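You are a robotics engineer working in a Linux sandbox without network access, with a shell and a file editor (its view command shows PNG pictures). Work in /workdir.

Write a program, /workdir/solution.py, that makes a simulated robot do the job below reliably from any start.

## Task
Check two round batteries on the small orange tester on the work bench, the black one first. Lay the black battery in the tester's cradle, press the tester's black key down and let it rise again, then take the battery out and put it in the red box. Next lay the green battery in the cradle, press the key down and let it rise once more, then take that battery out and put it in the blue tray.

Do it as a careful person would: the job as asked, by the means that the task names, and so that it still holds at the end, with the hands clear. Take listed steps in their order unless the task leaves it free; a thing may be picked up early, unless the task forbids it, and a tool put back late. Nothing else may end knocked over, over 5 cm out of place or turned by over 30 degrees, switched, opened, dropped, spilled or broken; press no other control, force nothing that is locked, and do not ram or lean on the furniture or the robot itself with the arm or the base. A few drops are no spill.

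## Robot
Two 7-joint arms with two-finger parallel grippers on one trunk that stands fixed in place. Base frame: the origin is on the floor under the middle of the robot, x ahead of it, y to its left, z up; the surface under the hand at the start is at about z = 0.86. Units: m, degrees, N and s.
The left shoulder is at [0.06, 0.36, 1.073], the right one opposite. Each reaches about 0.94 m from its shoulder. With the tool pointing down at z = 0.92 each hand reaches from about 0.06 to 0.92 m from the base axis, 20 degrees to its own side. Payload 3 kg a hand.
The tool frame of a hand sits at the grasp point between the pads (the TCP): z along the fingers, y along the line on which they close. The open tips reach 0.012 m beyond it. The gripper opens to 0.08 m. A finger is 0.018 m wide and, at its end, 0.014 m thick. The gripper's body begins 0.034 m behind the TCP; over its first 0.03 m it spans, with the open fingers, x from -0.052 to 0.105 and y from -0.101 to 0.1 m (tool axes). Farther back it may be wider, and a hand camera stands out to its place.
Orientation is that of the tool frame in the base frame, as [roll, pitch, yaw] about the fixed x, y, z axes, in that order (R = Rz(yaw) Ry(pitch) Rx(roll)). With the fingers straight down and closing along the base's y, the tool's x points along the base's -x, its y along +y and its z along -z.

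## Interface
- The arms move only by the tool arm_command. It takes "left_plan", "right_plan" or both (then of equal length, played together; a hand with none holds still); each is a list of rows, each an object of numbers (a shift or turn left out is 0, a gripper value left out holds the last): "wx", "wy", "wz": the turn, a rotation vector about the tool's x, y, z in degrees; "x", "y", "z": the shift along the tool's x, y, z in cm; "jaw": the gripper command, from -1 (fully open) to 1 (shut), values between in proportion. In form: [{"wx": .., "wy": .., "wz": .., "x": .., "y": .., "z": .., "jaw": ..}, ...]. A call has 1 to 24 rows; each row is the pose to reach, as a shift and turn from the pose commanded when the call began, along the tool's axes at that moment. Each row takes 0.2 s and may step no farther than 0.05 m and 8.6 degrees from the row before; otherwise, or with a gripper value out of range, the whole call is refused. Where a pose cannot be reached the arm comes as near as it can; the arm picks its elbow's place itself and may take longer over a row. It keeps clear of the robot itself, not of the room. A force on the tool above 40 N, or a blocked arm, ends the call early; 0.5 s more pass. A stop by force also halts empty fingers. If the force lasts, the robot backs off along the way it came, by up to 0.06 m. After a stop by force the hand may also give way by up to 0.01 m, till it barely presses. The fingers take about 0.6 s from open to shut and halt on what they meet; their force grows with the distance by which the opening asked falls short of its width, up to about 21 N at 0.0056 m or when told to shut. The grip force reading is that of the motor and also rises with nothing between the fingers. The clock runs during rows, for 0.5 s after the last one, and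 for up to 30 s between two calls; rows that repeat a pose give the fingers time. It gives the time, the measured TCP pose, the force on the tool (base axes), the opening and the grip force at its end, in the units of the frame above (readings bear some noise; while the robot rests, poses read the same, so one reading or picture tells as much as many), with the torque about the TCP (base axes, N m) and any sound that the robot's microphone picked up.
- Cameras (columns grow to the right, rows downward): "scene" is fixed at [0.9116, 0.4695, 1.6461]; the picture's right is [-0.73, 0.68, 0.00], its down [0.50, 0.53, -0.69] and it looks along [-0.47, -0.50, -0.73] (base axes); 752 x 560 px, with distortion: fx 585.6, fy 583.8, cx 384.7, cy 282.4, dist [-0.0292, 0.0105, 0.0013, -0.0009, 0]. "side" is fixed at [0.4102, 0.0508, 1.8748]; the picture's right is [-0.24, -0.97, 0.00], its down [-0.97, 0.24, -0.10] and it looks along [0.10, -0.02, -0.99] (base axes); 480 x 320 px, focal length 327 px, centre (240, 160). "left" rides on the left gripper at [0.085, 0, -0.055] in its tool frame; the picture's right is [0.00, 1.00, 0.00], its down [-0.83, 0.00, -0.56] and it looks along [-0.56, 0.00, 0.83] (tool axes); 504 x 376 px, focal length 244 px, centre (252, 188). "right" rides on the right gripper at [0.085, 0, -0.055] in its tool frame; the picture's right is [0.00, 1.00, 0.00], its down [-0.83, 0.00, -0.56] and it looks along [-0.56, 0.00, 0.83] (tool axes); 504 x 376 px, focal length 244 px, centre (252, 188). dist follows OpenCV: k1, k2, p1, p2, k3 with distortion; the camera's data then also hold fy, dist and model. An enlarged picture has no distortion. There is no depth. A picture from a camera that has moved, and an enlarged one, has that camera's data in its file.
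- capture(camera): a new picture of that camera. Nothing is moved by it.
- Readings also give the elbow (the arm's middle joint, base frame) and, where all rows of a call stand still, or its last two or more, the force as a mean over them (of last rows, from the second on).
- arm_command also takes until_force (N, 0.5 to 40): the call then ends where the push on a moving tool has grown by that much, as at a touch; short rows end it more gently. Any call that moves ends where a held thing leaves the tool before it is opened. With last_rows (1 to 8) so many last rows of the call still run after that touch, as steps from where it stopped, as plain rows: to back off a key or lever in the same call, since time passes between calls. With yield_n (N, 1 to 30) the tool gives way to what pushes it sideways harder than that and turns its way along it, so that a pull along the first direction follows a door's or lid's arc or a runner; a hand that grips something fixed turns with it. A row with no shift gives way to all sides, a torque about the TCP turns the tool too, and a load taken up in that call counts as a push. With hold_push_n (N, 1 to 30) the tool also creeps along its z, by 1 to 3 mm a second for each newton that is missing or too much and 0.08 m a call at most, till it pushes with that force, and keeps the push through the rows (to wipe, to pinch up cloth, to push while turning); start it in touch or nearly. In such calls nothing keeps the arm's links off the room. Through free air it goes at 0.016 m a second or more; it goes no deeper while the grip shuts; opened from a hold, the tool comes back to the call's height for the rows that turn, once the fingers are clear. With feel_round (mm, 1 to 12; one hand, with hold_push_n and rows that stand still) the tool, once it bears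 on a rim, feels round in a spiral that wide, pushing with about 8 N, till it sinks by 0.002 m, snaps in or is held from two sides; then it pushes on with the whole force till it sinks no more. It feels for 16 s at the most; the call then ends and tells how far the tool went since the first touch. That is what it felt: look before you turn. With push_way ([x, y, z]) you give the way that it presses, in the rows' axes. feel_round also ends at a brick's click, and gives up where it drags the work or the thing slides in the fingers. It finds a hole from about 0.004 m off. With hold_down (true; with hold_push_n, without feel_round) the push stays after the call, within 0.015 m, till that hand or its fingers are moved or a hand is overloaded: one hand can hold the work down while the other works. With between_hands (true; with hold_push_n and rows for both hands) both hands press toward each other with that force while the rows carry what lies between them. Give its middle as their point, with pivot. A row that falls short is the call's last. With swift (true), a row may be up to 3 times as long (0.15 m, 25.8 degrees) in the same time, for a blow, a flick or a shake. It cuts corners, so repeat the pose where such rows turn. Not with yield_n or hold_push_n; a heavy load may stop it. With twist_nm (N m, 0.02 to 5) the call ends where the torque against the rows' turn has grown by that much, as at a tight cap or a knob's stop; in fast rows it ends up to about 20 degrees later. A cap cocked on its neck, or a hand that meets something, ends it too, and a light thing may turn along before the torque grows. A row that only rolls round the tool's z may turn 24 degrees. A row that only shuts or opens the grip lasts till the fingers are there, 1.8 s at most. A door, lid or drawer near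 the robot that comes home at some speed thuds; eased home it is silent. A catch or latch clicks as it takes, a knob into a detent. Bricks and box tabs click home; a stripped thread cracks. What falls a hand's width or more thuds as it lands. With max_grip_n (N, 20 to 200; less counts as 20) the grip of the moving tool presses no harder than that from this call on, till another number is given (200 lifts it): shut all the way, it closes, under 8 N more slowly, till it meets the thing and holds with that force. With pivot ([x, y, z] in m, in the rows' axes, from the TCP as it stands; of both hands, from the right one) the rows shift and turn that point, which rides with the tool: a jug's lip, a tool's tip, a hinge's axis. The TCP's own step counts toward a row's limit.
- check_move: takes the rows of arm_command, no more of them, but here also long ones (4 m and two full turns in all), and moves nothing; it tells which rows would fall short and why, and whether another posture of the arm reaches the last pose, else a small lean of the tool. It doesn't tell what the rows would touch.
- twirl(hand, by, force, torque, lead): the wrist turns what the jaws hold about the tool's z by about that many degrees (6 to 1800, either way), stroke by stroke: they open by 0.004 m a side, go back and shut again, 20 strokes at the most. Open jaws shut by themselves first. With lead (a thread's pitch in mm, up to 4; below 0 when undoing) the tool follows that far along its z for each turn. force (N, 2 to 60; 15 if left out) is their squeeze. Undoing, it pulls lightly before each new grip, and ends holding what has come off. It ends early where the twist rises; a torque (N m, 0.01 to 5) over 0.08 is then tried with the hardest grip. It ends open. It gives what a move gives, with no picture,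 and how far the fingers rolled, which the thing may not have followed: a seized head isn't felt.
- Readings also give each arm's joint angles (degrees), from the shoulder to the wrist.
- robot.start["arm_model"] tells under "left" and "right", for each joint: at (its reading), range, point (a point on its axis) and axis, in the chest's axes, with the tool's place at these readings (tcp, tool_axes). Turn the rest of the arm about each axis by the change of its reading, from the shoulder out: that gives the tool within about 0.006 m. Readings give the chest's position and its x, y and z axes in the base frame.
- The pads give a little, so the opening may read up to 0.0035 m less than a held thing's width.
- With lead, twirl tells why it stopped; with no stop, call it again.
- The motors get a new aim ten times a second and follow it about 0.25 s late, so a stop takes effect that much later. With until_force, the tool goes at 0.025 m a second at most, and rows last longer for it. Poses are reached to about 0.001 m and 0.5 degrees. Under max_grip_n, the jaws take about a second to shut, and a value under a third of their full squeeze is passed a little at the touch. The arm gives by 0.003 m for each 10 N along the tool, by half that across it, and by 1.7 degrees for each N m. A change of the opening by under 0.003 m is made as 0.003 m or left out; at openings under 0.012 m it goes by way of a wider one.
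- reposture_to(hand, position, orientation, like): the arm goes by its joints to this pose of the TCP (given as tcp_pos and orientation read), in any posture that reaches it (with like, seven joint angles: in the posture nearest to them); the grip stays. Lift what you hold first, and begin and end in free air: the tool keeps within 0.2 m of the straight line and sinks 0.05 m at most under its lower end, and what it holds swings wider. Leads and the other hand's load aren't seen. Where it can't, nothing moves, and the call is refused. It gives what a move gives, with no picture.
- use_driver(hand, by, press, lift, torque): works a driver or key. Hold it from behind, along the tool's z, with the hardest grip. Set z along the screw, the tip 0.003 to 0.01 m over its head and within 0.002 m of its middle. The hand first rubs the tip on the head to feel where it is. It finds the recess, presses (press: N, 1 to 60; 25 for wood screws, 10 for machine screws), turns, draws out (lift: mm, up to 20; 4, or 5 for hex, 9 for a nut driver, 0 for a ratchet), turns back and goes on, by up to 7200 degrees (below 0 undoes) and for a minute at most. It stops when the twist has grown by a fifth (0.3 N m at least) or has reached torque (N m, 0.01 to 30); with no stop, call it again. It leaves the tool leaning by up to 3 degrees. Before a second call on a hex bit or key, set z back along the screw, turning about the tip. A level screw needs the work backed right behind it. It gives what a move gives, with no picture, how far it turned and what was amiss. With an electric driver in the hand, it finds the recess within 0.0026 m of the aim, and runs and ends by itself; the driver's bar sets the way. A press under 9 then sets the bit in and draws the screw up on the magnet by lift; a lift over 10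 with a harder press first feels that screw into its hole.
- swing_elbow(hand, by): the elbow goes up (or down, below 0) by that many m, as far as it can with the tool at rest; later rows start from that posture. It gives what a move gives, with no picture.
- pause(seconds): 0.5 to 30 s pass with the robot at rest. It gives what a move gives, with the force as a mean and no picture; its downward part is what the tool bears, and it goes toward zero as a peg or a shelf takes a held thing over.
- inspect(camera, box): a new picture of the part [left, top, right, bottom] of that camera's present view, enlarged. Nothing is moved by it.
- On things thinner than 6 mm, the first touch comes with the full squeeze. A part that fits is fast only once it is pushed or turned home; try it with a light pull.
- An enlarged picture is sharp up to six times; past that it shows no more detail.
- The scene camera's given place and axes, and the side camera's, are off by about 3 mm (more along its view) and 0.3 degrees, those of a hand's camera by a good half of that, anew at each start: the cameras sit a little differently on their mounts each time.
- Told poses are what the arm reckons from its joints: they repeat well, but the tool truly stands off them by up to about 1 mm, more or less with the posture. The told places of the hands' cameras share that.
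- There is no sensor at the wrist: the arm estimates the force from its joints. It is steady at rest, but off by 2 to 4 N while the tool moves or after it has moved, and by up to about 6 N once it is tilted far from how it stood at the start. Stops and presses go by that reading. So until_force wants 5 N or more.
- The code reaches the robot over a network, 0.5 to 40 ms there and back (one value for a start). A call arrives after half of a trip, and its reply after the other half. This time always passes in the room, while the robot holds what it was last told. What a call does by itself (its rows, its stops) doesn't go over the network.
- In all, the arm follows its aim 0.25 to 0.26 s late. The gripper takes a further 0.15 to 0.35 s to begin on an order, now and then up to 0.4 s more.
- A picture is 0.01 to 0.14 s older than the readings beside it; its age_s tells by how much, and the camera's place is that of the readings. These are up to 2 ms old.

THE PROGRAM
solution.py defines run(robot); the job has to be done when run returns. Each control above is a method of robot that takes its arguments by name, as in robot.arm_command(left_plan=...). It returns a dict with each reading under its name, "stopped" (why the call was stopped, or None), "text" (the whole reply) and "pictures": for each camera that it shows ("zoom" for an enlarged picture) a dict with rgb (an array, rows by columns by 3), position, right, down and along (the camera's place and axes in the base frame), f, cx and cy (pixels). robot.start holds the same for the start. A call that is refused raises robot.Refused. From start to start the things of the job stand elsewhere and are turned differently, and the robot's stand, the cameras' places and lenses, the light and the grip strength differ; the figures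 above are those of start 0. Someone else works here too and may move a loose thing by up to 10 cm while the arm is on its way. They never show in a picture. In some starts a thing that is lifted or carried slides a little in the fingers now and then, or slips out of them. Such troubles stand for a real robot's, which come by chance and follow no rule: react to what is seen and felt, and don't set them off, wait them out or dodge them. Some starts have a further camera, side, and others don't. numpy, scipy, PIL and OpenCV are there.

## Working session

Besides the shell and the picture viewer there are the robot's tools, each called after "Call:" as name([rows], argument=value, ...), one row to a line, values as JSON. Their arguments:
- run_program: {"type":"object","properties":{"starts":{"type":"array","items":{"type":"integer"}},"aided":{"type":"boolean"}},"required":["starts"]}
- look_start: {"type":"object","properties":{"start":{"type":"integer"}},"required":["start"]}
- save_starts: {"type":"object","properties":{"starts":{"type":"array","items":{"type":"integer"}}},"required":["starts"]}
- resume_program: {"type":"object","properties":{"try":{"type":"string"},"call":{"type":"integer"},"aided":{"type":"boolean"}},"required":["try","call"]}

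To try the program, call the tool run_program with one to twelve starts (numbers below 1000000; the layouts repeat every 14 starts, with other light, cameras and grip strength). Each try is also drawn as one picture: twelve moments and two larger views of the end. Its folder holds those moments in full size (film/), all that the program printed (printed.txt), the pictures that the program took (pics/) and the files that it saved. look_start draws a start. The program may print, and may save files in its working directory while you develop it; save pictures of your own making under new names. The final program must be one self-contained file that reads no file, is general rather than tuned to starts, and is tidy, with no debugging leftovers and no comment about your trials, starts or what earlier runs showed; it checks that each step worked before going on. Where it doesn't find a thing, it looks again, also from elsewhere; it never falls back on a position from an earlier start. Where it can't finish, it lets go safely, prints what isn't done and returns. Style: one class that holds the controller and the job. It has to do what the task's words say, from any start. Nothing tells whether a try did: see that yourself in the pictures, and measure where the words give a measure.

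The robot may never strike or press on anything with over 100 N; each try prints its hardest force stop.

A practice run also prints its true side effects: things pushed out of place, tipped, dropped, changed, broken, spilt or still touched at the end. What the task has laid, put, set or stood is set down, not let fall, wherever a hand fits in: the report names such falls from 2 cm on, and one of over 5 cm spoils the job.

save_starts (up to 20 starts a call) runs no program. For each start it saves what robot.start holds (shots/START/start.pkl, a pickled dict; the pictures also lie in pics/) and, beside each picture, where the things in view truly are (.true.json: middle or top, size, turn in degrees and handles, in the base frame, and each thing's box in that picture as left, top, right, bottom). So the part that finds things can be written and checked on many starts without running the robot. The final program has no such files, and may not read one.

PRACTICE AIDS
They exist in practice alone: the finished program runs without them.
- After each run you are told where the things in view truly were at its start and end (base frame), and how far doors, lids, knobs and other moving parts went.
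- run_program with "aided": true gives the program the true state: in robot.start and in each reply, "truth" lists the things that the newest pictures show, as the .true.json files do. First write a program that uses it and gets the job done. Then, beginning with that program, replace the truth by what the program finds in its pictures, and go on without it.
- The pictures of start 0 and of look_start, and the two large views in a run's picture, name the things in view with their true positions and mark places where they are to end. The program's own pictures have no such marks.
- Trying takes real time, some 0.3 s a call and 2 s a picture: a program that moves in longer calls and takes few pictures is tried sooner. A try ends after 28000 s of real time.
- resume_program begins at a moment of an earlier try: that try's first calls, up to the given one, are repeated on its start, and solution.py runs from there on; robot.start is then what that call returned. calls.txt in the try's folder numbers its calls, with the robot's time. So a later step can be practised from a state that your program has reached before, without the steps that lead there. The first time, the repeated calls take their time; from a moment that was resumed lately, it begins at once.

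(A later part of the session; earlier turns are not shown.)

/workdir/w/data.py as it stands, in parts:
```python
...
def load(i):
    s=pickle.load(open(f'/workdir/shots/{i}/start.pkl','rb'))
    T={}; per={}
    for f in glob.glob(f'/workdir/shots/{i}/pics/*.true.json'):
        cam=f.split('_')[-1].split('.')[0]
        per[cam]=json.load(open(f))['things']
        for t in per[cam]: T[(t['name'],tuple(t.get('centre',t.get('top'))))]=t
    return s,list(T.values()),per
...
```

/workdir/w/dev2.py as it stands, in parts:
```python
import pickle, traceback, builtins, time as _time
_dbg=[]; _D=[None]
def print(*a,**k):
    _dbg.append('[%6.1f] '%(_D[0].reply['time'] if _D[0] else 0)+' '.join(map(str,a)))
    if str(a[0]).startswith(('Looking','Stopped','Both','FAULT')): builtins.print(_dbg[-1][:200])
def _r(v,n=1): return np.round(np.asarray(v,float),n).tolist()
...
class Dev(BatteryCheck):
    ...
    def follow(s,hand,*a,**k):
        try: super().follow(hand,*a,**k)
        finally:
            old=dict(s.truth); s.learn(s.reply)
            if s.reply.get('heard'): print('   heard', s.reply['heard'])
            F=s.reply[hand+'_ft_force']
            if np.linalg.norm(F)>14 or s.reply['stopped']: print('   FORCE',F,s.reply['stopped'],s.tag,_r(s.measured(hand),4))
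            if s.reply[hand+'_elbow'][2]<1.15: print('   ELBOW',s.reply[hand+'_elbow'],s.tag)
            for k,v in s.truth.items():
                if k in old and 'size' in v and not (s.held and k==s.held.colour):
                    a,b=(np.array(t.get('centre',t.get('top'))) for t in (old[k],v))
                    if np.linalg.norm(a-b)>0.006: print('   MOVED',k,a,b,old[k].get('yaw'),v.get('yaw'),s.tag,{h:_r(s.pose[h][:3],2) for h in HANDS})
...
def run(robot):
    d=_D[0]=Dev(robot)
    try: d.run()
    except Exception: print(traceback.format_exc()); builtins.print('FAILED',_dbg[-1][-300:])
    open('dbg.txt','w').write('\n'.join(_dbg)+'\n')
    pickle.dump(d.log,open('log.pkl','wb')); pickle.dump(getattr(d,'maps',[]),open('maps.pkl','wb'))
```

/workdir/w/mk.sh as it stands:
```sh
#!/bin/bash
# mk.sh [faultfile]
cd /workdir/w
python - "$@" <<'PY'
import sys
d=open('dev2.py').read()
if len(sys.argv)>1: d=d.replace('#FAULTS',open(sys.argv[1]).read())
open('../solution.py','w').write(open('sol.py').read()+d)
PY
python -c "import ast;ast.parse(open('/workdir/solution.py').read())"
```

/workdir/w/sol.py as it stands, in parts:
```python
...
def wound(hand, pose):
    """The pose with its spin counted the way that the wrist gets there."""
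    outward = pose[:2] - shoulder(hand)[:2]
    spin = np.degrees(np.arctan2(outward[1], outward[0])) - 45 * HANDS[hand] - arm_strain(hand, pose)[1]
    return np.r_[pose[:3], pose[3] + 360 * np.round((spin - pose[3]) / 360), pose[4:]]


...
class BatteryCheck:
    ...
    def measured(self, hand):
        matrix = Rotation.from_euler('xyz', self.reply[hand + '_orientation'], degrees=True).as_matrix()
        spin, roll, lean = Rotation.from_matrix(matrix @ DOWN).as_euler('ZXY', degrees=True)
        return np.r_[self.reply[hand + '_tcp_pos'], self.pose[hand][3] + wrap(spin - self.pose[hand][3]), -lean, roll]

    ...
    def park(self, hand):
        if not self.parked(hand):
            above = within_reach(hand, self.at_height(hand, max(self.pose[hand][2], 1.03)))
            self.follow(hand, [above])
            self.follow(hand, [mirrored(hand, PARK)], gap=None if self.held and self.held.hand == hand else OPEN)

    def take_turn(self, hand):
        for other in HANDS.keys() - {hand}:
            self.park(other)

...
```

Call:
run_program(starts=[63,64,65,66,67,69], aided=true)

```text
start 63: the program ran to its end; ended at 250 s after 139 calls; force stops 0; side effects: none; picture: runs/020_start63/film.png
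truly, at the start (base frame, m): battery middle [0.621, -0.143, 0.867], turned 94.0 degrees; battery tester cradle top [0.765, -0.042, 0.882], turned -98.0 degrees; battery test button middle [0.765, -0.082, 0.888], slid to -0.0 (shut 0.0, open 0.003); spent battery box middle [0.563, -0.245, 0.882], turned -15.0 degrees; rechargeable battery middle [0.373, 0.177, 0.867], turned -112.0 degrees; battery tray top [0.67, 0.1, 0.863], turned -90.0 degrees; toothbrush middle [0.63, 0.302, 0.867], turned 94.0 degrees; uv steriliser start button middle [0.797, 0.225, 0.934], slid to -0.0 (shut 0.0, open 0.003); rechargeable battery middle [0.67, 0.145, 0.87], turned -174.0 degrees; baby soother middle [0.71, 0.235, 0.878], turned 110.0 degrees; rechargeable battery middle [0.67, 0.1, 0.87], turned -177.0 degrees; battery tray middle [0.67, 0.1, 0.868], turned -90.0 degrees; link bracelet middle [0.71, 0.365, 0.865], turned 90.0 degrees; label word dial middle [0.808, -0.204, 0.927], turned to -0.0 degrees (shut -60.0, open 60.0); soap scrap middle [0.66, -0.39, 0.868], turned 98.0 degrees; print button middle [0.8, -0.268, 0.919], slid to -0.0 (shut 0.0, open 0.003)
truly, at the end (base frame, m): battery middle [0.547, -0.247, 0.87], turned 108.0 degrees; battery tester cradle top [0.765, -0.04, 0.882], turned -98.0 degrees; battery test button middle [0.766, -0.08, 0.888], slid to -0.0 (shut 0.0, open 0.003); spent battery box middle [0.563, -0.245, 0.882], turned -15.0 degrees; rechargeable battery middle [0.589, 0.034, 0.867], turned -55.0 degrees; battery tray top [0.67, 0.1, 0.863], turned -90.0 degrees; battery tester middle [0.751, -0.058, 0.875], turned -98.0 degrees; rechargeable battery middle [0.67, 0.1, 0.87], turned -177.0 degrees; battery tray middle [0.67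, 0.1, 0.868], turned -90.0 degrees; battery charger middle [0.85, 0.085, 0.876], turned -90.0 degrees; rechargeable battery middle [0.67, 0.145, 0.87], turned -174.0 degrees; label word dial middle [0.808, -0.204, 0.927], turned to -0.0 degrees (shut -60.0, open 60.0); uv steriliser start button middle [0.797, 0.225, 0.934], slid to -0.0 (shut 0.0, open 0.003); baby soother middle [0.71, 0.235, 0.878], turned 110.0 degrees; label printer middle [0.86, -0.217, 0.889], turned -90.0 degrees; print button middle [0.8, -0.268, 0.919], slid to -0.0 (shut 0.0, open 0.003)
truly, parts that move: battery test button slides from 0 (shut) to 3 (open) mm: -0 at the start, -0 to 3 on the way, -0 at the end; uv steriliser start button slides from 0 (shut) to 3 (open) mm: -0 at the start, -0 to -0 on the way, -0 at the end; label word dial turns from -60 (shut) to 60 (open) degrees: -0 at the start, -0 to -0 on the way, -0 at the end; print button slides from 0 (shut) to 3 (open) mm: -0 at the start, -0 to -0 on the way, -0 at the end; ultrasonic cleaner start button slides from 0 (shut) to 3 (open) mm: -0 at the start, -0 to -0 on the way, -0 at the end; uv steriliser lid turns from 0 (shut) to 105 (open) degrees: -0 at the start, -0 to -0 on the way, -0 at the end; bench inner left top drawer slides from 0 (shut) to 347 (open) mm: 0 at the start, 0 to 0 on the way, 0 at the end; ultrasonic cleaner lid turns from 0 (shut) to 105 (open) degrees: -0 at the start, -0 to -0 on the way, -0 at the end
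[  58.1] FAULT plan [-1.0, 1.0, 0.6, 1.0]
[ 142.9] FAULT drop black box 1.0 [0.561, -0.246, 0.923, 105.3, -0.2]
[ 148.0] Looking again because the black battery is not in the fingers.
[ 236.4] FAULT drop green tester 0.6 [0.607, 0.048, 0.921, -49.6, 0.0]
[ 242.2] Looking again because the left arm stopped (out of reach).
[ 245.7] Looking again because the left arm stopped (out of reach).
[ 247.3] Looking again because the left arm stopped (out of reach).
[ 248.1] Looking again because the left arm stopped (out of reach).
[ 248.8] Stopped because the left arm stopped (out of reach). Not done: lay the green battery in the cradle; press the key for the green battery; put the green battery in the tray

start 64: the program ran to its end; ended at 638 s after 333 calls; force stops 0; side effects: none; picture: runs/020_start64/film.png
truly, at the start (base frame, m): battery middle [0.46, -0.18, 0.867], turned 118.0 degrees; battery tester cradle top [0.715, 0.008, 0.882], turned -98.0 degrees; battery test button middle [0.715, -0.032, 0.888], slid to -0.0 (shut 0.0, open 0.003); spent battery box middle [0.632, -0.185, 0.882], turned 66.0 degrees; rechargeable battery middle [0.321, 0.046, 0.867], turned 112.0 degrees; battery tray top [0.62, 0.15, 0.863], turned -90.0 degrees; rechargeable battery middle [0.62, 0.15, 0.87], turned -177.0 degrees; rechargeable battery middle [0.62, 0.195, 0.87], turned -174.0 degrees; battery tray middle [0.62, 0.15, 0.868], turned -90.0 degrees; baby soother middle [0.66, 0.285, 0.878], turned 110.0 degrees; uv steriliser start button middle [0.747, 0.275, 0.934], slid to -0.0 (shut 0.0, open 0.003); toothbrush middle [0.58, 0.352, 0.867], turned 94.0 degrees; battery tester middle [0.7, -0.01, 0.875], turned -98.0 degrees; battery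 charger middle [0.8, 0.135, 0.876], turned -90.0 degrees; soap scrap middle [0.61, -0.34, 0.868], turned 98.0 degrees; link bracelet middle [0.66, 0.415, 0.865], turned 90.0 degrees
truly, at the end (base frame, m): battery middle [0.632, -0.185, 0.87], turned -10.0 degrees; battery tester cradle top [0.714, 0.008, 0.882], turned -98.0 degrees; battery test button middle [0.715, -0.032, 0.888], slid to -0.0 (shut 0.0, open 0.003); spent battery box middle [0.632, -0.185, 0.882], turned 66.0 degrees; rechargeable battery middle [0.62, 0.114, 0.87], turned 75.0 degrees; battery tray top [0.62, 0.15, 0.863], turned -90.0 degrees; reading glasses middle [0.6, 0.55, 0.868], turned 98.0 degrees; torch switch middle [0.641, -0.71, 0.904], slid to -0.0 (shut 0.0, open 0.012); soap scrap middle [0.61, -0.44, 0.868], turned 82.0 degrees; torch crank middle [0.641, -0.776, 0.917], turned to 0.0 degrees (shut 0.0, open 360.0); wind-up torch middle [0.658, -0.742, 0.883], turned -75.0 degrees; toothbrush middle [0.58, 0.352, 0.867], turned 94.0 degrees; soap scrap middle [0.61, -0.39, 0.868], turned 90.0 degrees; soap scrap dish middle [0.61, -0.39, 0.867], turned -87.0 degrees; bench far right top drawer middle [0.475, -0.62, 0.706], slid to 0.0 (shut 0.0, open 0.347); furred tap aerator middle [0.675, 0.48, 0.866], turned 90.0 degrees
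truly, parts that move: battery test button slides from 0 (shut) to 3 (open) mm: -0 at the start, -0 to 3 on the way, -0 at the end; uv steriliser start button slides from 0 (shut) to 3 (open) mm: -0 at the start, -0 to -0 on the way, -0 at the end; torch switch slides from 0 (shut) to 12 (open) mm: -0 at the start, -0 to -0 on the way, -0 at the end; uv steriliser lid turns from 0 (shut) to 105 (open) degrees: -0 at the start, -0 to -0 on the way, -0 at the end; ultrasonic cleaner start button slides from 0 (shut) to 3 (open) mm: -0 at the start, -0 to -0 on the way, -0 at the end; label word dial turns from -60 (shut) to 60 (open) degrees: -0 at the start, -0 to -0 on the way, -0 at the end; label printer lid turns from 0 (shut) to 105 (open) degrees: -0 at the start, -0 to -0 on the way, -0 at the end; print button slides from 0 (shut) to 3 (open) mm: -0 at the start, -0 to -0 on the way, -0 at the end
[  57.1] FAULT plan [1.0, 0.3, 0.8, 0.3]
[  93.0] FAULT drop black tester 1.0 [0.715, 0.008, 0.928, -7.8, 0.1]
[  98.0] Looking again because the black battery is not in the fingers.
[ 203.6] FAULT drop black box 0.3 [0.689, -0.05, 0.918, -4.3, 0.1]
[ 209.7] Looking again because the black battery is not in the fingers.
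[ 355.1] FAULT drop green tester 0.8 [0.635, 0.016, 0.923, 16.3, 0.0]
[ 360.7] Looking again because the green battery is not in the fingers.
[ 511.9] FAULT drop green tray 0.3 [0.685, 0.04, 0.919, -23.5, -0.1]
[ 518.1] Looking again because the green battery is not in the fingers.
[ 632.3] Both batteries are checked and put away.

start 65: the program ran to its end; ended at 427 s after 227 calls; force stops 0; side effects: none; picture: runs/020_start65/film.png
truly, at the start (base frame, m): battery middle [0.43, -0.164, 0.867], turned 47.0 degrees; battery tester cradle top [0.715, 0.008, 0.882], turned -98.0 degrees; battery test button middle [0.715, -0.032, 0.888], slid to -0.0 (shut 0.0, open 0.003); spent battery box middle [0.584, -0.102, 0.882], turned -89.0 degrees; rechargeable battery middle [0.469, 0.25, 0.867], turned 47.0 degrees; battery tray top [0.62, 0.15, 0.863], turned -90.0 degrees; uv steriliser start button middle [0.747, 0.275, 0.934], slid to -0.0 (shut 0.0, open 0.003); toothbrush middle [0.58, 0.352, 0.867], turned 94.0 degrees; baby soother middle [0.66, 0.285, 0.878], turned 110.0 degrees; link bracelet middle [0.66, 0.415, 0.865], turned 90.0 degrees; ultrasonic cleaner start button middle [0.725, 0.552, 0.98], slid to -0.0 (shut 0.0, open 0.003); uv steriliser lid middle [0.819, 0.35, 0.939], turned to -0.0 degrees (shut 0.0, open 105.0); rechargeable battery middle [0.62, 0.195, 0.87], turned -174.0 degrees; uv steriliser box middle [0.806, 0.35, 0.897], turned -90.0 degrees; furred tap aerator middle [0.675, 0.48, 0.866], turned 90.0 degrees; rechargeable battery middle [0.62, 0.15, 0.87], turned -177.0 degrees
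truly, at the end (base frame, m): battery middle [0.584, -0.102, 0.87], turned -30.0 degrees; battery tester cradle top [0.715, 0.008, 0.882], turned -98.0 degrees; battery test button middle [0.715, -0.032, 0.888], slid to -0.0 (shut 0.0, open 0.003); spent battery box middle [0.584, -0.102, 0.882], turned -89.0 degrees; rechargeable battery middle [0.62, 0.109, 0.87], turned -60.0 degrees; battery tray top [0.62, 0.15, 0.863], turned -90.0 degrees; reading glasses middle [0.6, 0.55, 0.868], turned 98.0 degrees; nine-volt battery middle [0.6, 0.71, 0.868], turned -100.0 degrees; torch switch middle [0.641, -0.71, 0.904], slid to -0.0 (shut 0.0, open 0.012); soap scrap middle [0.61, -0.44, 0.868], turned 82.0 degrees; torch crank middle [0.641, -0.776, 0.917], turned to 0.0 degrees (shut 0.0, open 360.0); toothbrush middle [0.58, 0.352, 0.867], turned 94.0 degrees; wind-up torch middle [0.658, -0.742, 0.883], turned -75.0 degrees; soap scrap middle [0.61, -0.39, 0.868], turned 90.0 degrees; soap scrap dish middle [0.61, -0.39, 0.867], turned -87.0 degrees; bench far right top drawer middle [0.475, -0.62, 0.706], slid to 0.0 (shut 0.0, open 0.347)
truly, parts that move: battery test button slides from 0 (shut) to 3 (open) mm: -0 at the start, -0 to 3 on the way, -0 at the end; uv steriliser start button slides from 0 (shut) to 3 (open) mm: -0 at the start, -0 to -0 on the way, -0 at the end; ultrasonic cleaner start button slides from 0 (shut) to 3 (open) mm: -0 at the start, -0 to -0 on the way, -0 at the end; uv steriliser lid turns from 0 (shut) to 105 (open) degrees: -0 at the start, -0 to -0 on the way, -0 at the end; torch crank turns from 0 (shut) to 360 (open) degrees: 0 at the start, 0 to 0 on the way, 0 at the end; bench far right top drawer slides from 0 (shut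) to 347 (open) mm: 0 at the start, 0 to 0 on the way, 0 at the end; label word dial turns from -60 (shut) to 60 (open) degrees: -0 at the start, -0 to -0 on the way, -0 at the end; label printer lid turns from 0 (shut) to 105 (open) degrees: -0 at the start, -0 to -0 on the way, -0 at the end
[  58.6] FAULT plan [1.0, -1.0, 1.0, 1.0]
[  92.4] FAULT drop black tester 1.0 [0.714, 0.008, 0.927, -8.0, 0.1]
[  97.1] Looking again because the black battery is not in the fingers.
[ 243.1] FAULT drop green tester 1.0 [0.715, 0.008, 0.928, -7.9, -0.3]
[ 248.1] Looking again because the green battery is not in the fingers.
[ 363.7] FAULT drop green tray 1.0 [0.62, 0.108, 0.919, -59.6, 0.0]
[ 368.7] Looking again because the green battery is not in the fingers.
[ 426.5] Both batteries are checked and put away.

start 66: the program ran to its end; ended at 449 s after 254 calls; force stops 0; side effects: none; picture: runs/020_start66/film.png
truly, at the start (base frame, m): battery middle [0.452, -0.133, 0.867], turned -64.0 degrees; battery tester cradle top [0.765, 0.008, 0.882], turned -98.0 degrees; battery test button middle [0.765, -0.032, 0.888], slid to -0.0 (shut 0.0, open 0.003); spent battery box middle [0.638, -0.214, 0.882], turned -34.0 degrees; rechargeable battery middle [0.535, 0.046, 0.867], turned 65.0 degrees; battery tray top [0.67, 0.15, 0.863], turned -90.0 degrees; uv steriliser start button middle [0.797, 0.275, 0.934], slid to -0.0 (shut 0.0, open 0.003); rechargeable battery middle [0.67, 0.195, 0.87], turned -174.0 degrees; rechargeable battery middle [0.67, 0.15, 0.87], turned -177.0 degrees; battery tray middle [0.67, 0.15, 0.868], turned -90.0 degrees; baby soother middle [0.71, 0.285, 0.878], turned 110.0 degrees; soap scrap middle [0.66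, -0.34, 0.868], turned 98.0 degrees; uv steriliser lid middle [0.869, 0.35, 0.939], turned to -0.0 degrees (shut 0.0, open 105.0); battery charger middle [0.85, 0.135, 0.876], turned -90.0 degrees; toothbrush middle [0.63, 0.352, 0.867], turned 94.0 degrees; soap scrap middle [0.66, -0.39, 0.868], turned 90.0 degrees
truly, at the end (base frame, m): battery middle [0.638, -0.214, 0.87], turned 56.0 degrees; battery tester cradle top [0.765, 0.009, 0.882], turned -98.0 degrees; battery test button middle [0.765, -0.032, 0.888], slid to -0.0 (shut 0.0, open 0.003); spent battery box middle [0.638, -0.214, 0.882], turned -34.0 degrees; rechargeable battery middle [0.672, 0.115, 0.87], turned -45.0 degrees; battery tray top [0.67, 0.15, 0.863], turned -90.0 degrees; reading glasses middle [0.65, 0.55, 0.868], turned 98.0 degrees; nine-volt battery middle [0.65, 0.71, 0.868], turned -100.0 degrees; torch switch middle [0.691, -0.71, 0.904], slid to -0.0 (shut 0.0, open 0.012); soap scrap middle [0.66, -0.44, 0.868], turned 82.0 degrees; torch crank middle [0.691, -0.776, 0.917], turned to 0.0 degrees (shut 0.0, open 360.0)
truly, parts that move: battery test button slides from 0 (shut) to 3 (open) mm: -0 at the start, -0 to 3 on the way, -0 at the end; uv steriliser start button slides from 0 (shut) to 3 (open) mm: -0 at the start, -0 to -0 on the way, -0 at the end; uv steriliser lid turns from 0 (shut) to 105 (open) degrees: -0 at the start, -0 to -0 on the way, -0 at the end; bench inner left top drawer slides from 0 (shut) to 347 (open) mm: 0 at the start, 0 to 0 on the way, 0 at the end; ultrasonic cleaner start button slides from 0 (shut) to 3 (open) mm: -0 at the start, -0 to -0 on the way, -0 at the end; label word dial turns from -60 (shut) to 60 (open) degrees: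 -0 at the start, -0 to -0 on the way, -0 at the end; print button slides from 0 (shut) to 3 (open) mm: -0 at the start, -0 to -0 on the way, -0 at the end; label printer lid turns from 0 (shut) to 105 (open) degrees: -0 at the start, -0 to -0 on the way, -0 at the end
[  55.5] FAULT plan [0.3, -1.0, 1.0, -1.0]
[  87.0] FAULT drop black tester 0.3 [0.546, -0.09, 0.922, -46.8, 0.0]
[  93.2] Looking again because the black battery is not in the fingers.
[ 279.2] FAULT drop green tester 1.0 [0.765, 0.008, 0.928, -8.0, 0.2]
[ 284.2] Looking again because the green battery is not in the fingers.
[ 442.8] Both batteries are checked and put away.

start 67: the program ran to its end; ended at 555 s after 300 calls; force stops 1, the hardest at 40 N; side effects: none; picture: runs/020_start67/film.png
truly, at the start (base frame, m): battery middle [0.681, -0.197, 0.867], turned -134.0 degrees; battery tester cradle top [0.765, 0.008, 0.882], turned -98.0 degrees; battery test button middle [0.765, -0.032, 0.888], slid to -0.0 (shut 0.0, open 0.003); spent battery box middle [0.475, -0.286, 0.882], turned -25.0 degrees; rechargeable battery middle [0.432, 0.131, 0.867], turned 49.0 degrees; battery tray top [0.67, 0.15, 0.863], turned -90.0 degrees; soap scrap middle [0.66, -0.34, 0.868], turned 98.0 degrees; rechargeable battery middle [0.67, 0.195, 0.87], turned -174.0 degrees; toothbrush middle [0.63, 0.352, 0.867], turned 94.0 degrees; rechargeable battery middle [0.67, 0.15, 0.87], turned -177.0 degrees; soap scrap middle [0.66, -0.39, 0.868], turned 90.0 degrees; battery tray middle [0.67, 0.15, 0.868], turned -90.0 degrees; baby soother middle [0.71, 0.285, 0.878], turned 110.0 degrees; soap scrap dish middle [0.66, -0.39, 0.867], turned -87.0 degrees; uv steriliser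 start button middle [0.797, 0.275, 0.934], slid to -0.0 (shut 0.0, open 0.003); soap scrap middle [0.66, -0.44, 0.868], turned 82.0 degrees
truly, at the end (base frame, m): battery middle [0.475, -0.286, 0.87], turned 50.0 degrees; battery tester cradle top [0.765, 0.008, 0.882], turned -98.0 degrees; battery test button middle [0.765, -0.032, 0.888], slid to -0.0 (shut 0.0, open 0.003); spent battery box middle [0.475, -0.286, 0.882], turned -25.0 degrees; rechargeable battery middle [0.671, 0.107, 0.87], turned 75.0 degrees; battery tray top [0.67, 0.15, 0.863], turned -90.0 degrees; reading glasses middle [0.65, 0.55, 0.868], turned 98.0 degrees; torch switch middle [0.691, -0.711, 0.904], slid to -0.0 (shut 0.0, open 0.012); soap scrap middle [0.66, -0.44, 0.868], turned 82.0 degrees; torch crank middle [0.69, -0.776, 0.917], turned to 0.0 degrees (shut 0.0, open 360.0)
truly, parts that move: battery test button slides from 0 (shut) to 3 (open) mm: -0 at the start, -0 to 3 on the way, -0 at the end; uv steriliser start button slides from 0 (shut) to 3 (open) mm: -0 at the start, -0 to -0 on the way, -0 at the end; uv steriliser lid turns from 0 (shut) to 105 (open) degrees: -0 at the start, -0 to -0 on the way, -0 at the end; torch switch slides from 0 (shut) to 12 (open) mm: -0 at the start, -0 to -0 on the way, -0 at the end; torch crank turns from 0 (shut) to 360 (open) degrees: 0 at the start, 0 to 0 on the way, 0 at the end; bench inner left top drawer slides from 0 (shut) to 347 (open) mm: 0 at the start, 0 to 0 on the way, 0 at the end; label word dial turns from -60 (shut) to 60 (open) degrees: -0 at the start, -0 to -0 on the way, -0 at the end; print button slides from 0 (shut) to 3 (open) mm: -0 at the start, -0 to -0 on the way, -0 at the end
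[  56.8] FAULT plan [0.6, 0.8, 1.0, 1.0]
[  92.4] FAULT drop black tester 0.6 [0.731, -0.07, 0.922, -58.514, -0.1]
[  99.1] Looking again because the black battery is not in the fingers.
[ 235.7] FAULT drop black box 0.8 [0.533, -0.227, 0.918, 26.2, 0.0]
[ 241.6] Looking again because the black battery is not in the fingers.
[ 372.6] FAULT drop green tester 1.0 [0.765, 0.009, 0.927, -7.914, 0.0]
[ 377.5] Looking again because the green battery is not in the fingers.
[ 492.1] FAULT drop green tray 1.0 [0.67, 0.109, 0.92, 74.714, 0.1]
[ 497.1] Looking again because the green battery is not in the fingers.
[ 555.1] Both batteries are checked and put away.

start 69: the program ran to its end; ended at 647 s after 355 calls; force stops 0; side effects: none; picture: runs/020_start69/film.png
truly, at the start (base frame, m): battery middle [0.445, -0.041, 0.867], turned -144.0 degrees; battery tester cradle top [0.765, -0.042, 0.882], turned -98.0 degrees; battery test button middle [0.765, -0.082, 0.888], slid to -0.0 (shut 0.0, open 0.003); spent battery box middle [0.492, -0.119, 0.882], turned 179.0 degrees; rechargeable battery middle [0.39, 0.075, 0.867], turned -32.0 degrees; battery tray top [0.67, 0.1, 0.863], turned -90.0 degrees; uv steriliser start button middle [0.797, 0.225, 0.934], slid to -0.0 (shut 0.0, open 0.003); rechargeable battery middle [0.67, 0.145, 0.87], turned -174.0 degrees; baby soother middle [0.71, 0.235, 0.878], turned 110.0 degrees; soap scrap middle [0.66, -0.39, 0.868], turned 98.0 degrees; rechargeable battery middle [0.67, 0.1, 0.87], turned -177.0 degrees; battery tray middle [0.67, 0.1, 0.868], turned -90.0 degrees; toothbrush middle [0.63, 0.302, 0.867], turned 94.0 degrees; soap scrap middle [0.66, -0.44, 0.868], turned 90.0 degrees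; soap scrap dish middle [0.66, -0.44, 0.867], turned -87.0 degrees; print button middle [0.8, -0.268, 0.919], slid to -0.0 (shut 0.0, open 0.003)
truly, at the end (base frame, m): battery middle [0.472, -0.13, 0.87], turned 119.0 degrees; battery tester cradle top [0.765, -0.041, 0.882], turned -98.0 degrees; battery test button middle [0.766, -0.081, 0.888], slid to -0.0 (shut 0.0, open 0.003); spent battery box middle [0.492, -0.119, 0.882], turned 179.0 degrees; rechargeable battery middle [0.671, 0.064, 0.87], turned -60.0 degrees; battery tray top [0.67, 0.1, 0.863], turned -90.0 degrees; nine-volt battery middle [0.65, 0.66, 0.868], turned -100.0 degrees; reading glasses middle [0.65, 0.5, 0.868], turned 98.0 degrees; soap scrap middle [0.66, -0.49, 0.868], turned 82.0 degrees; soap scrap middle [0.66, -0.44, 0.868], turned 90.0 degrees; soap scrap dish middle [0.66, -0.44, 0.867], turned -87.0 degrees; torch switch middle [0.691, -0.761, 0.904], slid to -0.0 (shut 0.0, open 0.012)
truly, parts that move: battery test button slides from 0 (shut) to 3 (open) mm: -0 at the start, -0 to 3 on the way, -0 at the end; uv steriliser start button slides from 0 (shut) to 3 (open) mm: -0 at the start, -0 to -0 on the way, -0 at the end; print button slides from 0 (shut) to 3 (open) mm: -0 at the start, -0 to -0 on the way, -0 at the end; uv steriliser lid turns from 0 (shut) to 105 (open) degrees: -0 at the start, -0 to -0 on the way, -0 at the end; bench inner left top drawer slides from 0 (shut) to 347 (open) mm: 0 at the start, 0 to 0 on the way, 0 at the end; ultrasonic cleaner start button slides from 0 (shut) to 3 (open) mm: -0 at the start, -0 to -0 on the way, -0 at the end; label word dial turns from -60 (shut) to 60 (open) degrees: -0 at the start, -0 to -0 on the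 way, -0 at the end; bench inner right top drawer slides from 0 (shut) to 347 (open) mm: 0 at the start, 0 to 0 on the way, 0 at the end
[  55.9] FAULT plan [1.0, 1.0, 0.3, 0.3]
[  91.4] FAULT drop black tester 1.0 [0.765, -0.043, 0.928, -8.414, 2.1]
[  96.4] Looking again because the black battery is not in the fingers.
[ 232.5] FAULT drop black box 1.0 [0.492, -0.12, 0.923, 118.514, 0.2]
[ 237.7] Looking again because the black battery is not in the fingers.
[ 329.0] FAULT drop green tester 0.3 [0.502, 0.04, 0.922, -24.979, 0.0]
[ 335.6] Looking again because the green battery is not in the fingers.
[ 478.1] FAULT drop green tray 0.3 [0.737, -0.01, 0.919, 12.3, -0.1]
[ 484.5] Looking again because the green battery is not in the fingers.
[ 641.6] Both batteries are checked and put away.
```

```bash
cd /workdir && tail -32 runs/020_start63/dbg.txt | cut -c1-260; tail -14 runs/020_start63/calls.txt; grep -A6 "FAULT drop" runs/020_start67/dbg.txt | cut -c1-200 | head -10; grep -B3 -A3 "FORCE" runs/020_start67/dbg.txt | cut -c1-120,240-330
```

```text
[ 149.7]    gap 0.008 0.0081 [-1.2, 3.1, -0.7]
[ 149.7] survey1
[ 205.8]       see tester s 0.75 q 1.00 [0.4, 0.1, -0.2, -0.2, 0.0]
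[ 205.8]       see box s 0.80 q 0.75 [-1.1, 0.3, -0.6, 0.0, 0.0]
[ 205.8]       see tray s 0.93 q 1.00 [-0.5, 0.1, 0.3, 0.1, 0.0]
[ 205.8]       see black s 0.26 q 0.63 [-0.3, 1.5, -0.8, -5.1, 1.5]
[ 205.8]       see green s 0.81 q 0.97 [-0.9, 0.5, -0.2, -0.2, 0.6]
[ 205.8]    cpu 7.7
[ 205.8] plan green tester -> tester left [0.372, 0.173, 0.874, 247.817, 12.0, 0.0] 0.022 2.1 cpu 0.3
[ 205.8]    look green left
[ 219.8]       see green s 0.76 q 1.00 [0.1, -0.3, -0.7, 0.5, -0.3]
[ 219.8]       see green s 0.76 q 1.00 [0.1, -0.3, -0.7, 0.5, -0.3]
[ 219.8] plan green tester -> tester left [0.371, 0.173, 0.874, 248.511, 12.0, 0.0] 0.022 1.4 cpu 0.2
[ 226.3]    touch 0.1 [-3.9, -0.9, 8.8]
[ 229.6]    gap 0.0 0.0122 [-1.1, -1.7, 1.0]
[ 232.8]    release tester [0.7701, -0.0406, 0.9016, 351.8458, 12.0, 0.0]
[ 236.4] FAULT drop green tester 0.6 [0.607, 0.048, 0.921, -49.6, 0.0]
[ 242.2]    ELBOW [0.3851, 0.369, 1.1059] battery_green
[ 242.2] Looking again because the left arm stopped (out of reach).
[ 243.9]    ELBOW [0.3851, 0.369, 1.1071] battery_green
[ 243.9]    gap 0.008 0.0081 [-1.3, -2.3, 0.1]
[ 244.8] survey2
[ 245.7]    ELBOW [0.3819, 0.3679, 1.128] survey2
[ 245.7] Looking again because the left arm stopped (out of reach).
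[ 246.6] survey3
[ 247.3]    ELBOW [0.3811, 0.3682, 1.1339] survey3
[ 247.3] Looking again because the left arm stopped (out of reach).
[ 247.3] survey4
[ 248.1]    ELBOW [0.3801, 0.3679, 1.138] survey4
[ 248.1] Looking again because the left arm stopped (out of reach).
[ 248.1] survey5
[ 248.8] Stopped because the left arm stopped (out of reach). Not done: lay the green battery in the cradle; press the key for the green battery; put the green battery in the tray
126 231.6 s arm_command
127 232.8 s arm_command
128 236.4 s arm_command
129 238.1 s arm_command
130 240.3 s arm_command
131 242.2 s arm_command
132 243.9 s arm_command
133 244.8 s swing_elbow
134 245.7 s arm_command
135 246.6 s swing_elbow
136 247.3 s arm_command
137 248.1 s arm_command
138 248.8 s arm_command
139 249.6 s arm_command
[  92.4] FAULT drop black tester 0.6 [0.731, -0.07, 0.922, -58.514, -0.1]
[  99.1] Looking again because the black battery is not in the fingers.
[ 100.8]    gap 0.008 0.0081 [0.3, -1.4, -0.5]
[ 100.8] survey1
[ 157.6]       see tester s 0.75 q 1.00 [-0.8, 0.6, 0.5, -0.4, 0.0]
[ 157.6]       see box s 0.95 q 0.85 [-0.2, 0.3, 0.5, 0.1, 0.0]
[ 157.6]       see tray s 0.89 q 0.91 [-0.1, 0.5, -0.6, -0.2, 0.0]
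--
[ 235.7] FAULT drop black box 0.8 [0.533, -0.227, 0.918, 26.2, 0.0]
[ 241.6] Looking again because the black battery is not in the fingers.
[ 218.7] plan black box -> box right [0.769, 0.01, 0.901, 351.769, 8.0, 0.0] 0.022 1.1 cpu 1.8
[ 226.9]    touch 0.7 [-1.2, -0.8, 3.0]
[ 228.6]    gap 0.0 0.0121 [-0.5, -1.1, 4.8]
[ 229.5]    FORCE [0.0, 0.4, 1.2] stopped in row 2 (right hand): the force on the tool passed its limit at 40 N (the rea 7.9, 0.0]
[ 232.4]    release box [0.4784, -0.2832, 0.8821, 395.0545, 8.0, 0.0]
[ 235.7] FAULT drop black box 0.8 [0.533, -0.227, 0.918, 26.2, 0.0]
[ 241.6] Looking again because the black battery is not in the fingers.
```

View /workdir/runs/020_start63/film.png

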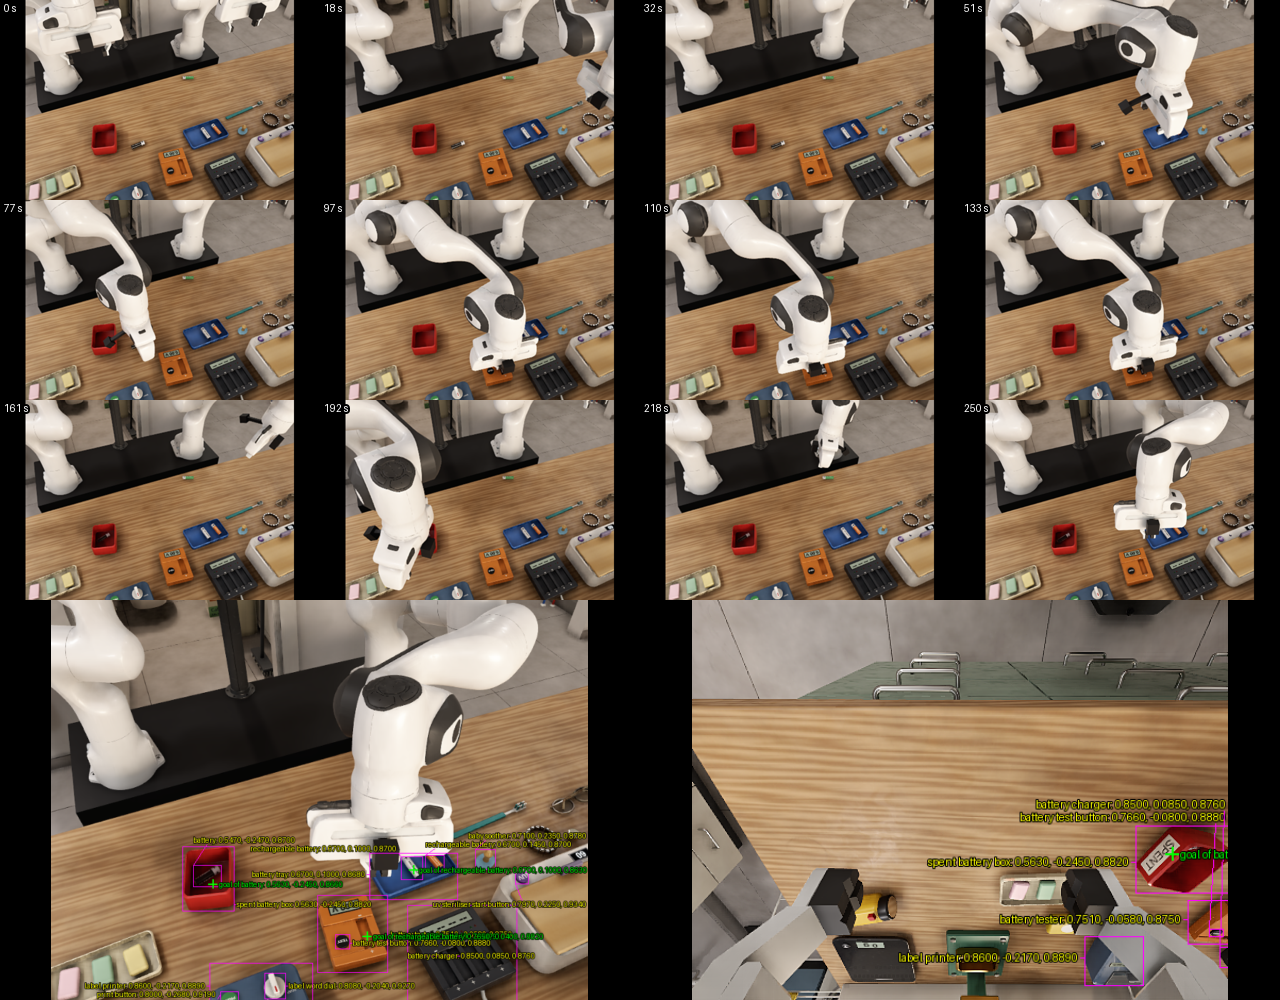

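```bash
cd /workdir && python - <<'EOF'
import pickle
s=pickle.load(open('shots/63/start.pkl','rb'))
for h in ('left','right'):
    print(h,[ (j['at'],j['range']) for j in s['arm_model'][h]['joints']] if 'joints' in s['arm_model'][h] else s['arm_model'][h])
EOF
grep -c ELBOW runs/01[567]*/dbg.txt runs/020*/dbg.txt | grep -v ":0"; cat > w/f_exp2.py <<'EOF'
def _exp(s):
    r=s.reply
    print('FAULT',r['left_joint angles'],r['left_elbow'],_r(s.measured('left'),3))
    print(r['text'])
Dev.run=_exp
EOF
bash w/mk.sh f_exp2.py
```

```text
left {'at': [6.91, -8.74, 5.93, 106.87, 0.92, 81.85, 12.73], 'range': [[-164.0, 164.0], [-99.0, 99.0], [-164.0, 164.0], [6.0, 174.0], [-164.0, 164.0], [-33.0, 179.0], [-209.0, 119.0]], 'point': [[0.06, 0.36, 0.0], [0.06, 0.36, 0.0], [0.0124, 0.3658, 0.3123], [0.0918, 0.3476, 0.3248], [0.4739, 0.2605, 0.3518], [0.4739, 0.2605, 0.3518], [0.5597, 0.2412, 0.2448]], 'axis': [[0.0, 0.0, -1.0], [0.1204, 0.9927, 0.0], [0.1508, -0.0183, -0.9884], [0.2211, 0.9751, 0.0157], [-0.9658, 0.2167, 0.1422], [0.2189, 0.9757, -0.0001], [0.0005, 0.0, 1.0]], 'slides': [False, False, False, False, False, False, False], 'tcp': [0.5596, 0.2412, 0.1448], 'tool_axes': [[-1.0, -0.0015, 0.0005], [-0.0015, 1.0, 0.0], [-0.0005, 0.0, -1.0]]}
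right {'at': [6.86, -14.75, 8.41, 114.14, 2.17, 80.46, 14.66], 'range': [[-164.0, 164.0], [-99.0, 99.0], [-164.0, 164.0], [6.0, 174.0], [-164.0, 164.0], [-33.0, 179.0], [-209.0, 119.0]], 'point': [[0.06, -0.36, 0.0], [0.06, -0.36, 0.0], [-0.0199, -0.3696, 0.3056], [0.057, -0.3482, 0.3264], [0.4359, -0.246, 0.3441], [0.4359, -0.246, 0.3441], [0.521, -0.2238, 0.2371]], 'axis': [[0.0, 0.0, 1.0], [-0.1195, 0.9928, 0.0], [-0.2528, -0.0304, 0.967], [-0.2586, 0.9653, -0.0372], [0.9542, 0.2492, -0.1656], [-0.2527, 0.9675, 0.0], [0.0002, 0.0001, -1.0]], 'slides': [False, False, False, False, False, False, False], 'tcp': [0.521, -0.2238, 0.1371], 'tool_axes': [[-1.0, 0.0003, -0.0002], [0.0003, 1.0, 0.0001], [0.0002, 0.0001, -1.0]]}
runs/015_start1/dbg.txt:6
runs/016_start46/dbg.txt:5
runs/016_start48/dbg.txt:1
runs/017_start57/dbg.txt:4
runs/017_start60/dbg.txt:10
runs/020_start63/dbg.txt:5
runs/020_start69/dbg.txt:8
```

Call:
resume_program(try="020_start63", call=131)

```text
start 63: the program ran to its end; ended at 242 s after 0 calls; force stops 0; side effects: none; picture: runs/021_start63/film.png
truly, at the start (base frame, m): battery middle [0.621, -0.143, 0.867], turned 94.0 degrees; battery tester cradle top [0.765, -0.042, 0.882], turned -98.0 degrees; battery test button middle [0.765, -0.082, 0.888], slid to -0.0 (shut 0.0, open 0.003); spent battery box middle [0.563, -0.245, 0.882], turned -15.0 degrees; rechargeable battery middle [0.373, 0.177, 0.867], turned -112.0 degrees; battery tray top [0.67, 0.1, 0.863], turned -90.0 degrees; toothbrush middle [0.63, 0.302, 0.867], turned 94.0 degrees; uv steriliser start button middle [0.797, 0.225, 0.934], slid to -0.0 (shut 0.0, open 0.003); rechargeable battery middle [0.67, 0.145, 0.87], turned -174.0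 degrees; baby soother middle [0.71, 0.235, 0.878], turned 110.0 degrees; rechargeable battery middle [0.67, 0.1, 0.87], turned -177.0 degrees; battery tray middle [0.67, 0.1, 0.868], turned -90.0 degrees; link bracelet middle [0.71, 0.365, 0.865], turned 90.0 degrees; label word dial middle [0.808, -0.204, 0.927], turned to -0.0 degrees (shut -60.0, open 60.0); soap scrap middle [0.66, -0.39, 0.868], turned 98.0 degrees; print button middle [0.8, -0.268, 0.919], slid to -0.0 (shut 0.0, open 0.003)
truly, at the end (base frame, m): battery middle [0.547, -0.247, 0.87], turned 108.0 degrees; battery tester cradle top [0.765, -0.04, 0.882], turned -98.0 degrees; battery test button middle [0.766, -0.08, 0.888], slid to -0.0 (shut 0.0, open 0.003); spent battery box middle [0.563, -0.245, 0.882], turned -15.0 degrees; rechargeable battery middle [0.589, 0.034, 0.867], turned -55.0 degrees; battery tray top [0.67, 0.1, 0.863], turned -90.0 degrees; battery tester middle [0.751, -0.058, 0.875], turned -98.0 degrees; rechargeable battery middle [0.67, 0.1, 0.87], turned -177.0 degrees; battery tray middle [0.67, 0.1, 0.868], turned -90.0 degrees; battery charger middle [0.85, 0.085, 0.876], turned -90.0 degrees; rechargeable battery middle [0.67, 0.145, 0.87], turned -174.0 degrees; label word dial middle [0.808, -0.204, 0.927], turned to -0.0 degrees (shut -60.0, open 60.0); uv steriliser start button middle [0.797, 0.225, 0.934], slid to -0.0 (shut 0.0, open 0.003); label printer middle [0.86, -0.217, 0.889], turned -90.0 degrees; baby soother middle [0.71, 0.235, 0.878], turned 110.0 degrees; print button middle [0.8, -0.268, 0.919], slid to -0.0 (shut 0.0, open 0.003)
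truly, parts that move: battery test button slides from 0 (shut) to 3 (open) mm: -0 at the start, -0 to 3 on the way, -0 at the end; uv steriliser start button slides from 0 (shut) to 3 (open) mm: -0 at the start, -0 to -0 on the way, -0 at the end; label word dial turns from -60 (shut) to 60 (open) degrees: -0 at the start, -0 to -0 on the way, -0 at the end; print button slides from 0 (shut) to 3 (open) mm: -0 at the start, -0 to -0 on the way, -0 at the end; ultrasonic cleaner start button slides from 0 (shut) to 3 (open) mm: -0 at the start, -0 to -0 on the way, -0 at the end; uv steriliser lid turns from 0 (shut) to 105 (open) degrees: -0 at the start, -0 to -0 on the way, -0 at the end; label printer lid turns from 0 (shut) to 105 (open) degrees: -0 at the start, -0 to -0 on the way, -0 at the end; press ram slides from 0 (shut) to 80 (open) mm: -0 at the start, -0 to -0 on the way, -0 at the end
[ 242.2] FAULT [163.7, -83.9, -90.3, 77.1, -91.9, 82.3, 41.8] [0.385, 0.369, 1.106] [0.725, -0.016, 0.934, -19.479, 11.9, 0.098]
```

```bash
cd /workdir && grep -B1 -A0 ELBOW runs/017_start60/dbg.txt runs/017_start57/dbg.txt runs/020_start69/dbg.txt | cut -c1-170 | head -40; python - <<'EOF'
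p='/workdir/w/dev2.py'; s=open(p).read()
s=s.replace("            if s.reply.get('heard')","            _jl.append('%6.1f %-14s %-5s %s %s %s'%(s.reply['time'],s.tag,hand,_r(s.measured(hand),2),_r(s.reply[hand+'_joint angles'],0),_r(s.reply[hand+'_elbow'],2)))\n            if s.reply.get('heard')")
s=s.replace("_dbg=[];","_dbg=[]; _jl=[];")
s=s.replace("    pickle.dump(d.log","    open('joints.txt','w').write('\\n'.join(_jl)+'\\n')\n    pickle.dump(d.log")
open(p,'w').write(s)
EOF
cat > w/f_exp2.py <<'EOF'
def _exp(s):
    h='left'
    def go(p,n=6):
        p=wound(h,np.array(p,float))
        for q in np.linspace(s.pose[h],p,n+1)[1:]: s.follow(h,[q])
    s.take_turn(h); s.park(h)
    s.tag='to green'; go([0.371,0.173,1.0,248.5,12,0])
    s.tag='down'; go([0.371,0.173,0.93,248.5,12,0],1)
    s.follow(h,[],settle=10)
    s.tag='out'; go([0.77,-0.04,1.0,351.8,12,0],10)
    s.tag='back'; go([0.371,0.173,0.95,248.5,12,0],10)
    s.tag='swing'; s.reply=s.robot.swing_elbow(hand=h,by=0.25); print(s.reply['text'][:300]); s.follow(h,[],settle=2)
    s.tag='out'; go([0.77,-0.04,1.0,351.8,12,0],10)
    s.tag='park'; s.park(h)
Dev.run=_exp
EOF
bash w/mk.sh f_exp2.py
```

```text
runs/017_start60/dbg.txt-[ 195.0]    release tester [0.7696, 0.008, 0.9011, 352.2244, 8.0, 0.0]
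runs/017_start60/dbg.txt:[ 198.5]    ELBOW [0.2859, -0.135, 1.1408] goal_tester
runs/017_start60/dbg.txt:[ 199.6]    ELBOW [0.2859, -0.135, 1.1408] goal_tester
runs/017_start60/dbg.txt:[ 200.7]    ELBOW [0.2859, -0.135, 1.1408] goal_tester
runs/017_start60/dbg.txt:[ 202.8]    ELBOW [0.287, -0.134, 1.138] goal_tester
runs/017_start60/dbg.txt:[ 204.4]    ELBOW [0.287, -0.134, 1.138] goal_tester
--
runs/017_start60/dbg.txt-[ 217.4]    heard click
runs/017_start60/dbg.txt:[ 217.4]    ELBOW [0.3031, -0.1551, 1.1462] display
--
runs/017_start60/dbg.txt-[ 232.0] plan green tray -> tray right [0.769, 0.009, 0.901, 352.08, 8.0, 0.0] 0.022 1.1 cpu 5.3
runs/017_start60/dbg.txt:[ 240.9]    ELBOW [0.2869, -0.136, 1.143] battery_green
runs/017_start60/dbg.txt:[ 243.5]    ELBOW [0.2882, -0.136, 1.1398] battery_green
runs/017_start60/dbg.txt-[ 243.5]    touch 0.4 [-2.5, 0.9, 9.0]
runs/017_start60/dbg.txt:[ 245.2]    ELBOW [0.2882, -0.136, 1.1398] battery_green
runs/017_start60/dbg.txt-[ 245.2]    gap 0.0 0.0122 [0.1, 1.3, 4.2]
runs/017_start60/dbg.txt:[ 247.3]    ELBOW [0.2861, -0.1369, 1.1489] battery_green
--
runs/017_start57/dbg.txt-[  57.8]    look black right
runs/017_start57/dbg.txt:[  73.1]    ELBOW [0.349, -0.2231, 1.138] battery_black
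--
runs/017_start57/dbg.txt-[  74.7] plan black tester -> bench right [0.843, -0.018, 0.877, 405.84, 20.0, -6.0] 0.022 24.4 cpu 0.1
runs/017_start57/dbg.txt:[  79.2]    ELBOW [0.358, -0.2479, 1.1462] battery_black
runs/017_start57/dbg.txt:[  81.7]    ELBOW [0.36, -0.2479, 1.139] battery_black
runs/017_start57/dbg.txt-[  81.7]    touch 0.7 [-0.1, 0.9, 5.0]
runs/017_start57/dbg.txt:[  83.3]    ELBOW [0.3591, -0.247, 1.14] battery_black
--
runs/020_start69/dbg.txt-[ 420.7]    release tester [0.7657, -0.0417, 0.9, 352.3952, 0.0, 0.0]
runs/020_start69/dbg.txt:[ 424.2]    ELBOW [0.2999, -0.1501, 1.144] goal_tester
runs/020_start69/dbg.txt:[ 426.3]    ELBOW [0.3, -0.1492, 1.141] goal_tester
runs/020_start69/dbg.txt:[ 427.8]    ELBOW [0.3, -0.1492, 1.141] goal_tester
runs/020_start69/dbg.txt-[ 427.8]    gap 0.022 0.0222 [-0.2, 0.6, -0.2]
runs/020_start69/dbg.txt:[ 429.7]    ELBOW [0.3, -0.15, 1.1439] goal_tester
--
runs/020_start69/dbg.txt-[ 458.8] plan green tray -> tray right [0.765, -0.042, 0.9, 352.222, 0.0, 0.0] 0.022 0.3 cpu 6.3
runs/020_start69/dbg.txt:[ 468.7]    ELBOW [0.2989, -0.149, 1.1418] battery_green
runs/020_start69/dbg.txt:[ 471.2]    ELBOW [0.3, -0.1481, 1.139] battery_green
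runs/020_start69/dbg.txt-[ 471.2]    touch 0.3 [-2.5, 0.7, 2.9]
runs/020_start69/dbg.txt:[ 472.9]    ELBOW [0.299, -0.148, 1.1391] battery_green
runs/020_start69/dbg.txt-[ 472.9]    gap 0.0 0.0122 [-2.6, -0.5, 3.7]
```

Call:
resume_program(try="020_start63", call=112)

```text
start 63: the program ran to its end; ended at 251 s after 43 calls; force stops 0; side effects: none; picture: runs/022_start63/film.png
truly, at the start (base frame, m): battery middle [0.621, -0.143, 0.867], turned 94.0 degrees; battery tester cradle top [0.765, -0.042, 0.882], turned -98.0 degrees; battery test button middle [0.765, -0.082, 0.888], slid to -0.0 (shut 0.0, open 0.003); spent battery box middle [0.563, -0.245, 0.882], turned -15.0 degrees; rechargeable battery middle [0.373, 0.177, 0.867], turned -112.0 degrees; battery tray top [0.67, 0.1, 0.863], turned -90.0 degrees; toothbrush middle [0.63, 0.302, 0.867], turned 94.0 degrees; uv steriliser start button middle [0.797, 0.225, 0.934], slid to -0.0 (shut 0.0, open 0.003); rechargeable battery middle [0.67, 0.145, 0.87], turned -174.0 degrees; baby soother middle [0.71, 0.235, 0.878], turned 110.0 degrees; rechargeable battery middle [0.67, 0.1, 0.87], turned -177.0 degrees; battery tray middle [0.67, 0.1, 0.868], turned -90.0 degrees; link bracelet middle [0.71, 0.365, 0.865], turned 90.0 degrees; label word dial middle [0.808, -0.204, 0.927], turned to -0.0 degrees (shut -60.0, open 60.0); soap scrap middle [0.66, -0.39, 0.868], turned 98.0 degrees; print button middle [0.8, -0.268, 0.919], slid to -0.0 (shut 0.0, open 0.003)
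truly, at the end (base frame, m): battery middle [0.547, -0.247, 0.87], turned 108.0 degrees; battery tester cradle top [0.765, -0.04, 0.882], turned -98.0 degrees; battery test button middle [0.766, -0.08, 0.888], slid to -0.0 (shut 0.0, open 0.003); spent battery box middle [0.563, -0.245, 0.882], turned -15.0 degrees; rechargeable battery middle [0.373, 0.177, 0.867], turned -112.0 degrees; battery tray top [0.67, 0.1, 0.863], turned -90.0 degrees; nine-volt battery middle [0.65, 0.66, 0.868], turned -100.0 degrees; reading glasses middle [0.65, 0.5, 0.868], turned 98.0 degrees; soap scrap middle [0.66, -0.49, 0.868], turned 82.0 degrees; soap scrap middle [0.66, -0.44, 0.868], turned 90.0 degrees; soap scrap dish middle [0.66, -0.44, 0.867], turned -87.0 degrees; torch switch middle [0.691, -0.76, 0.904], slid to -0.0 (shut 0.0, open 0.012)
truly, parts that move: battery test button slides from 0 (shut) to 3 (open) mm: -0 at the start, -0 to 3 on the way, -0 at the end; uv steriliser start button slides from 0 (shut) to 3 (open) mm: -0 at the start, -0 to -0 on the way, -0 at the end; label word dial turns from -60 (shut) to 60 (open) degrees: -0 at the start, -0 to -0 on the way, -0 at the end; print button slides from 0 (shut) to 3 (open) mm: -0 at the start, -0 to -0 on the way, -0 at the end; ultrasonic cleaner start button slides from 0 (shut) to 3 (open) mm: -0 at the start, -0 to -0 on the way, -0 at the end; uv steriliser lid turns from 0 (shut) to 105 (open) degrees: -0 at the start, -0 to -0 on the way, -0 at the end; label printer lid turns from 0 (shut) to 105 (open) degrees: -0 at the start, -0 to -0 on the way, -0 at the end; press ram slides from 0 (shut) to 80 (open) mm: -0 at the start, -0 to -0 on the way, -0 at the end
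```

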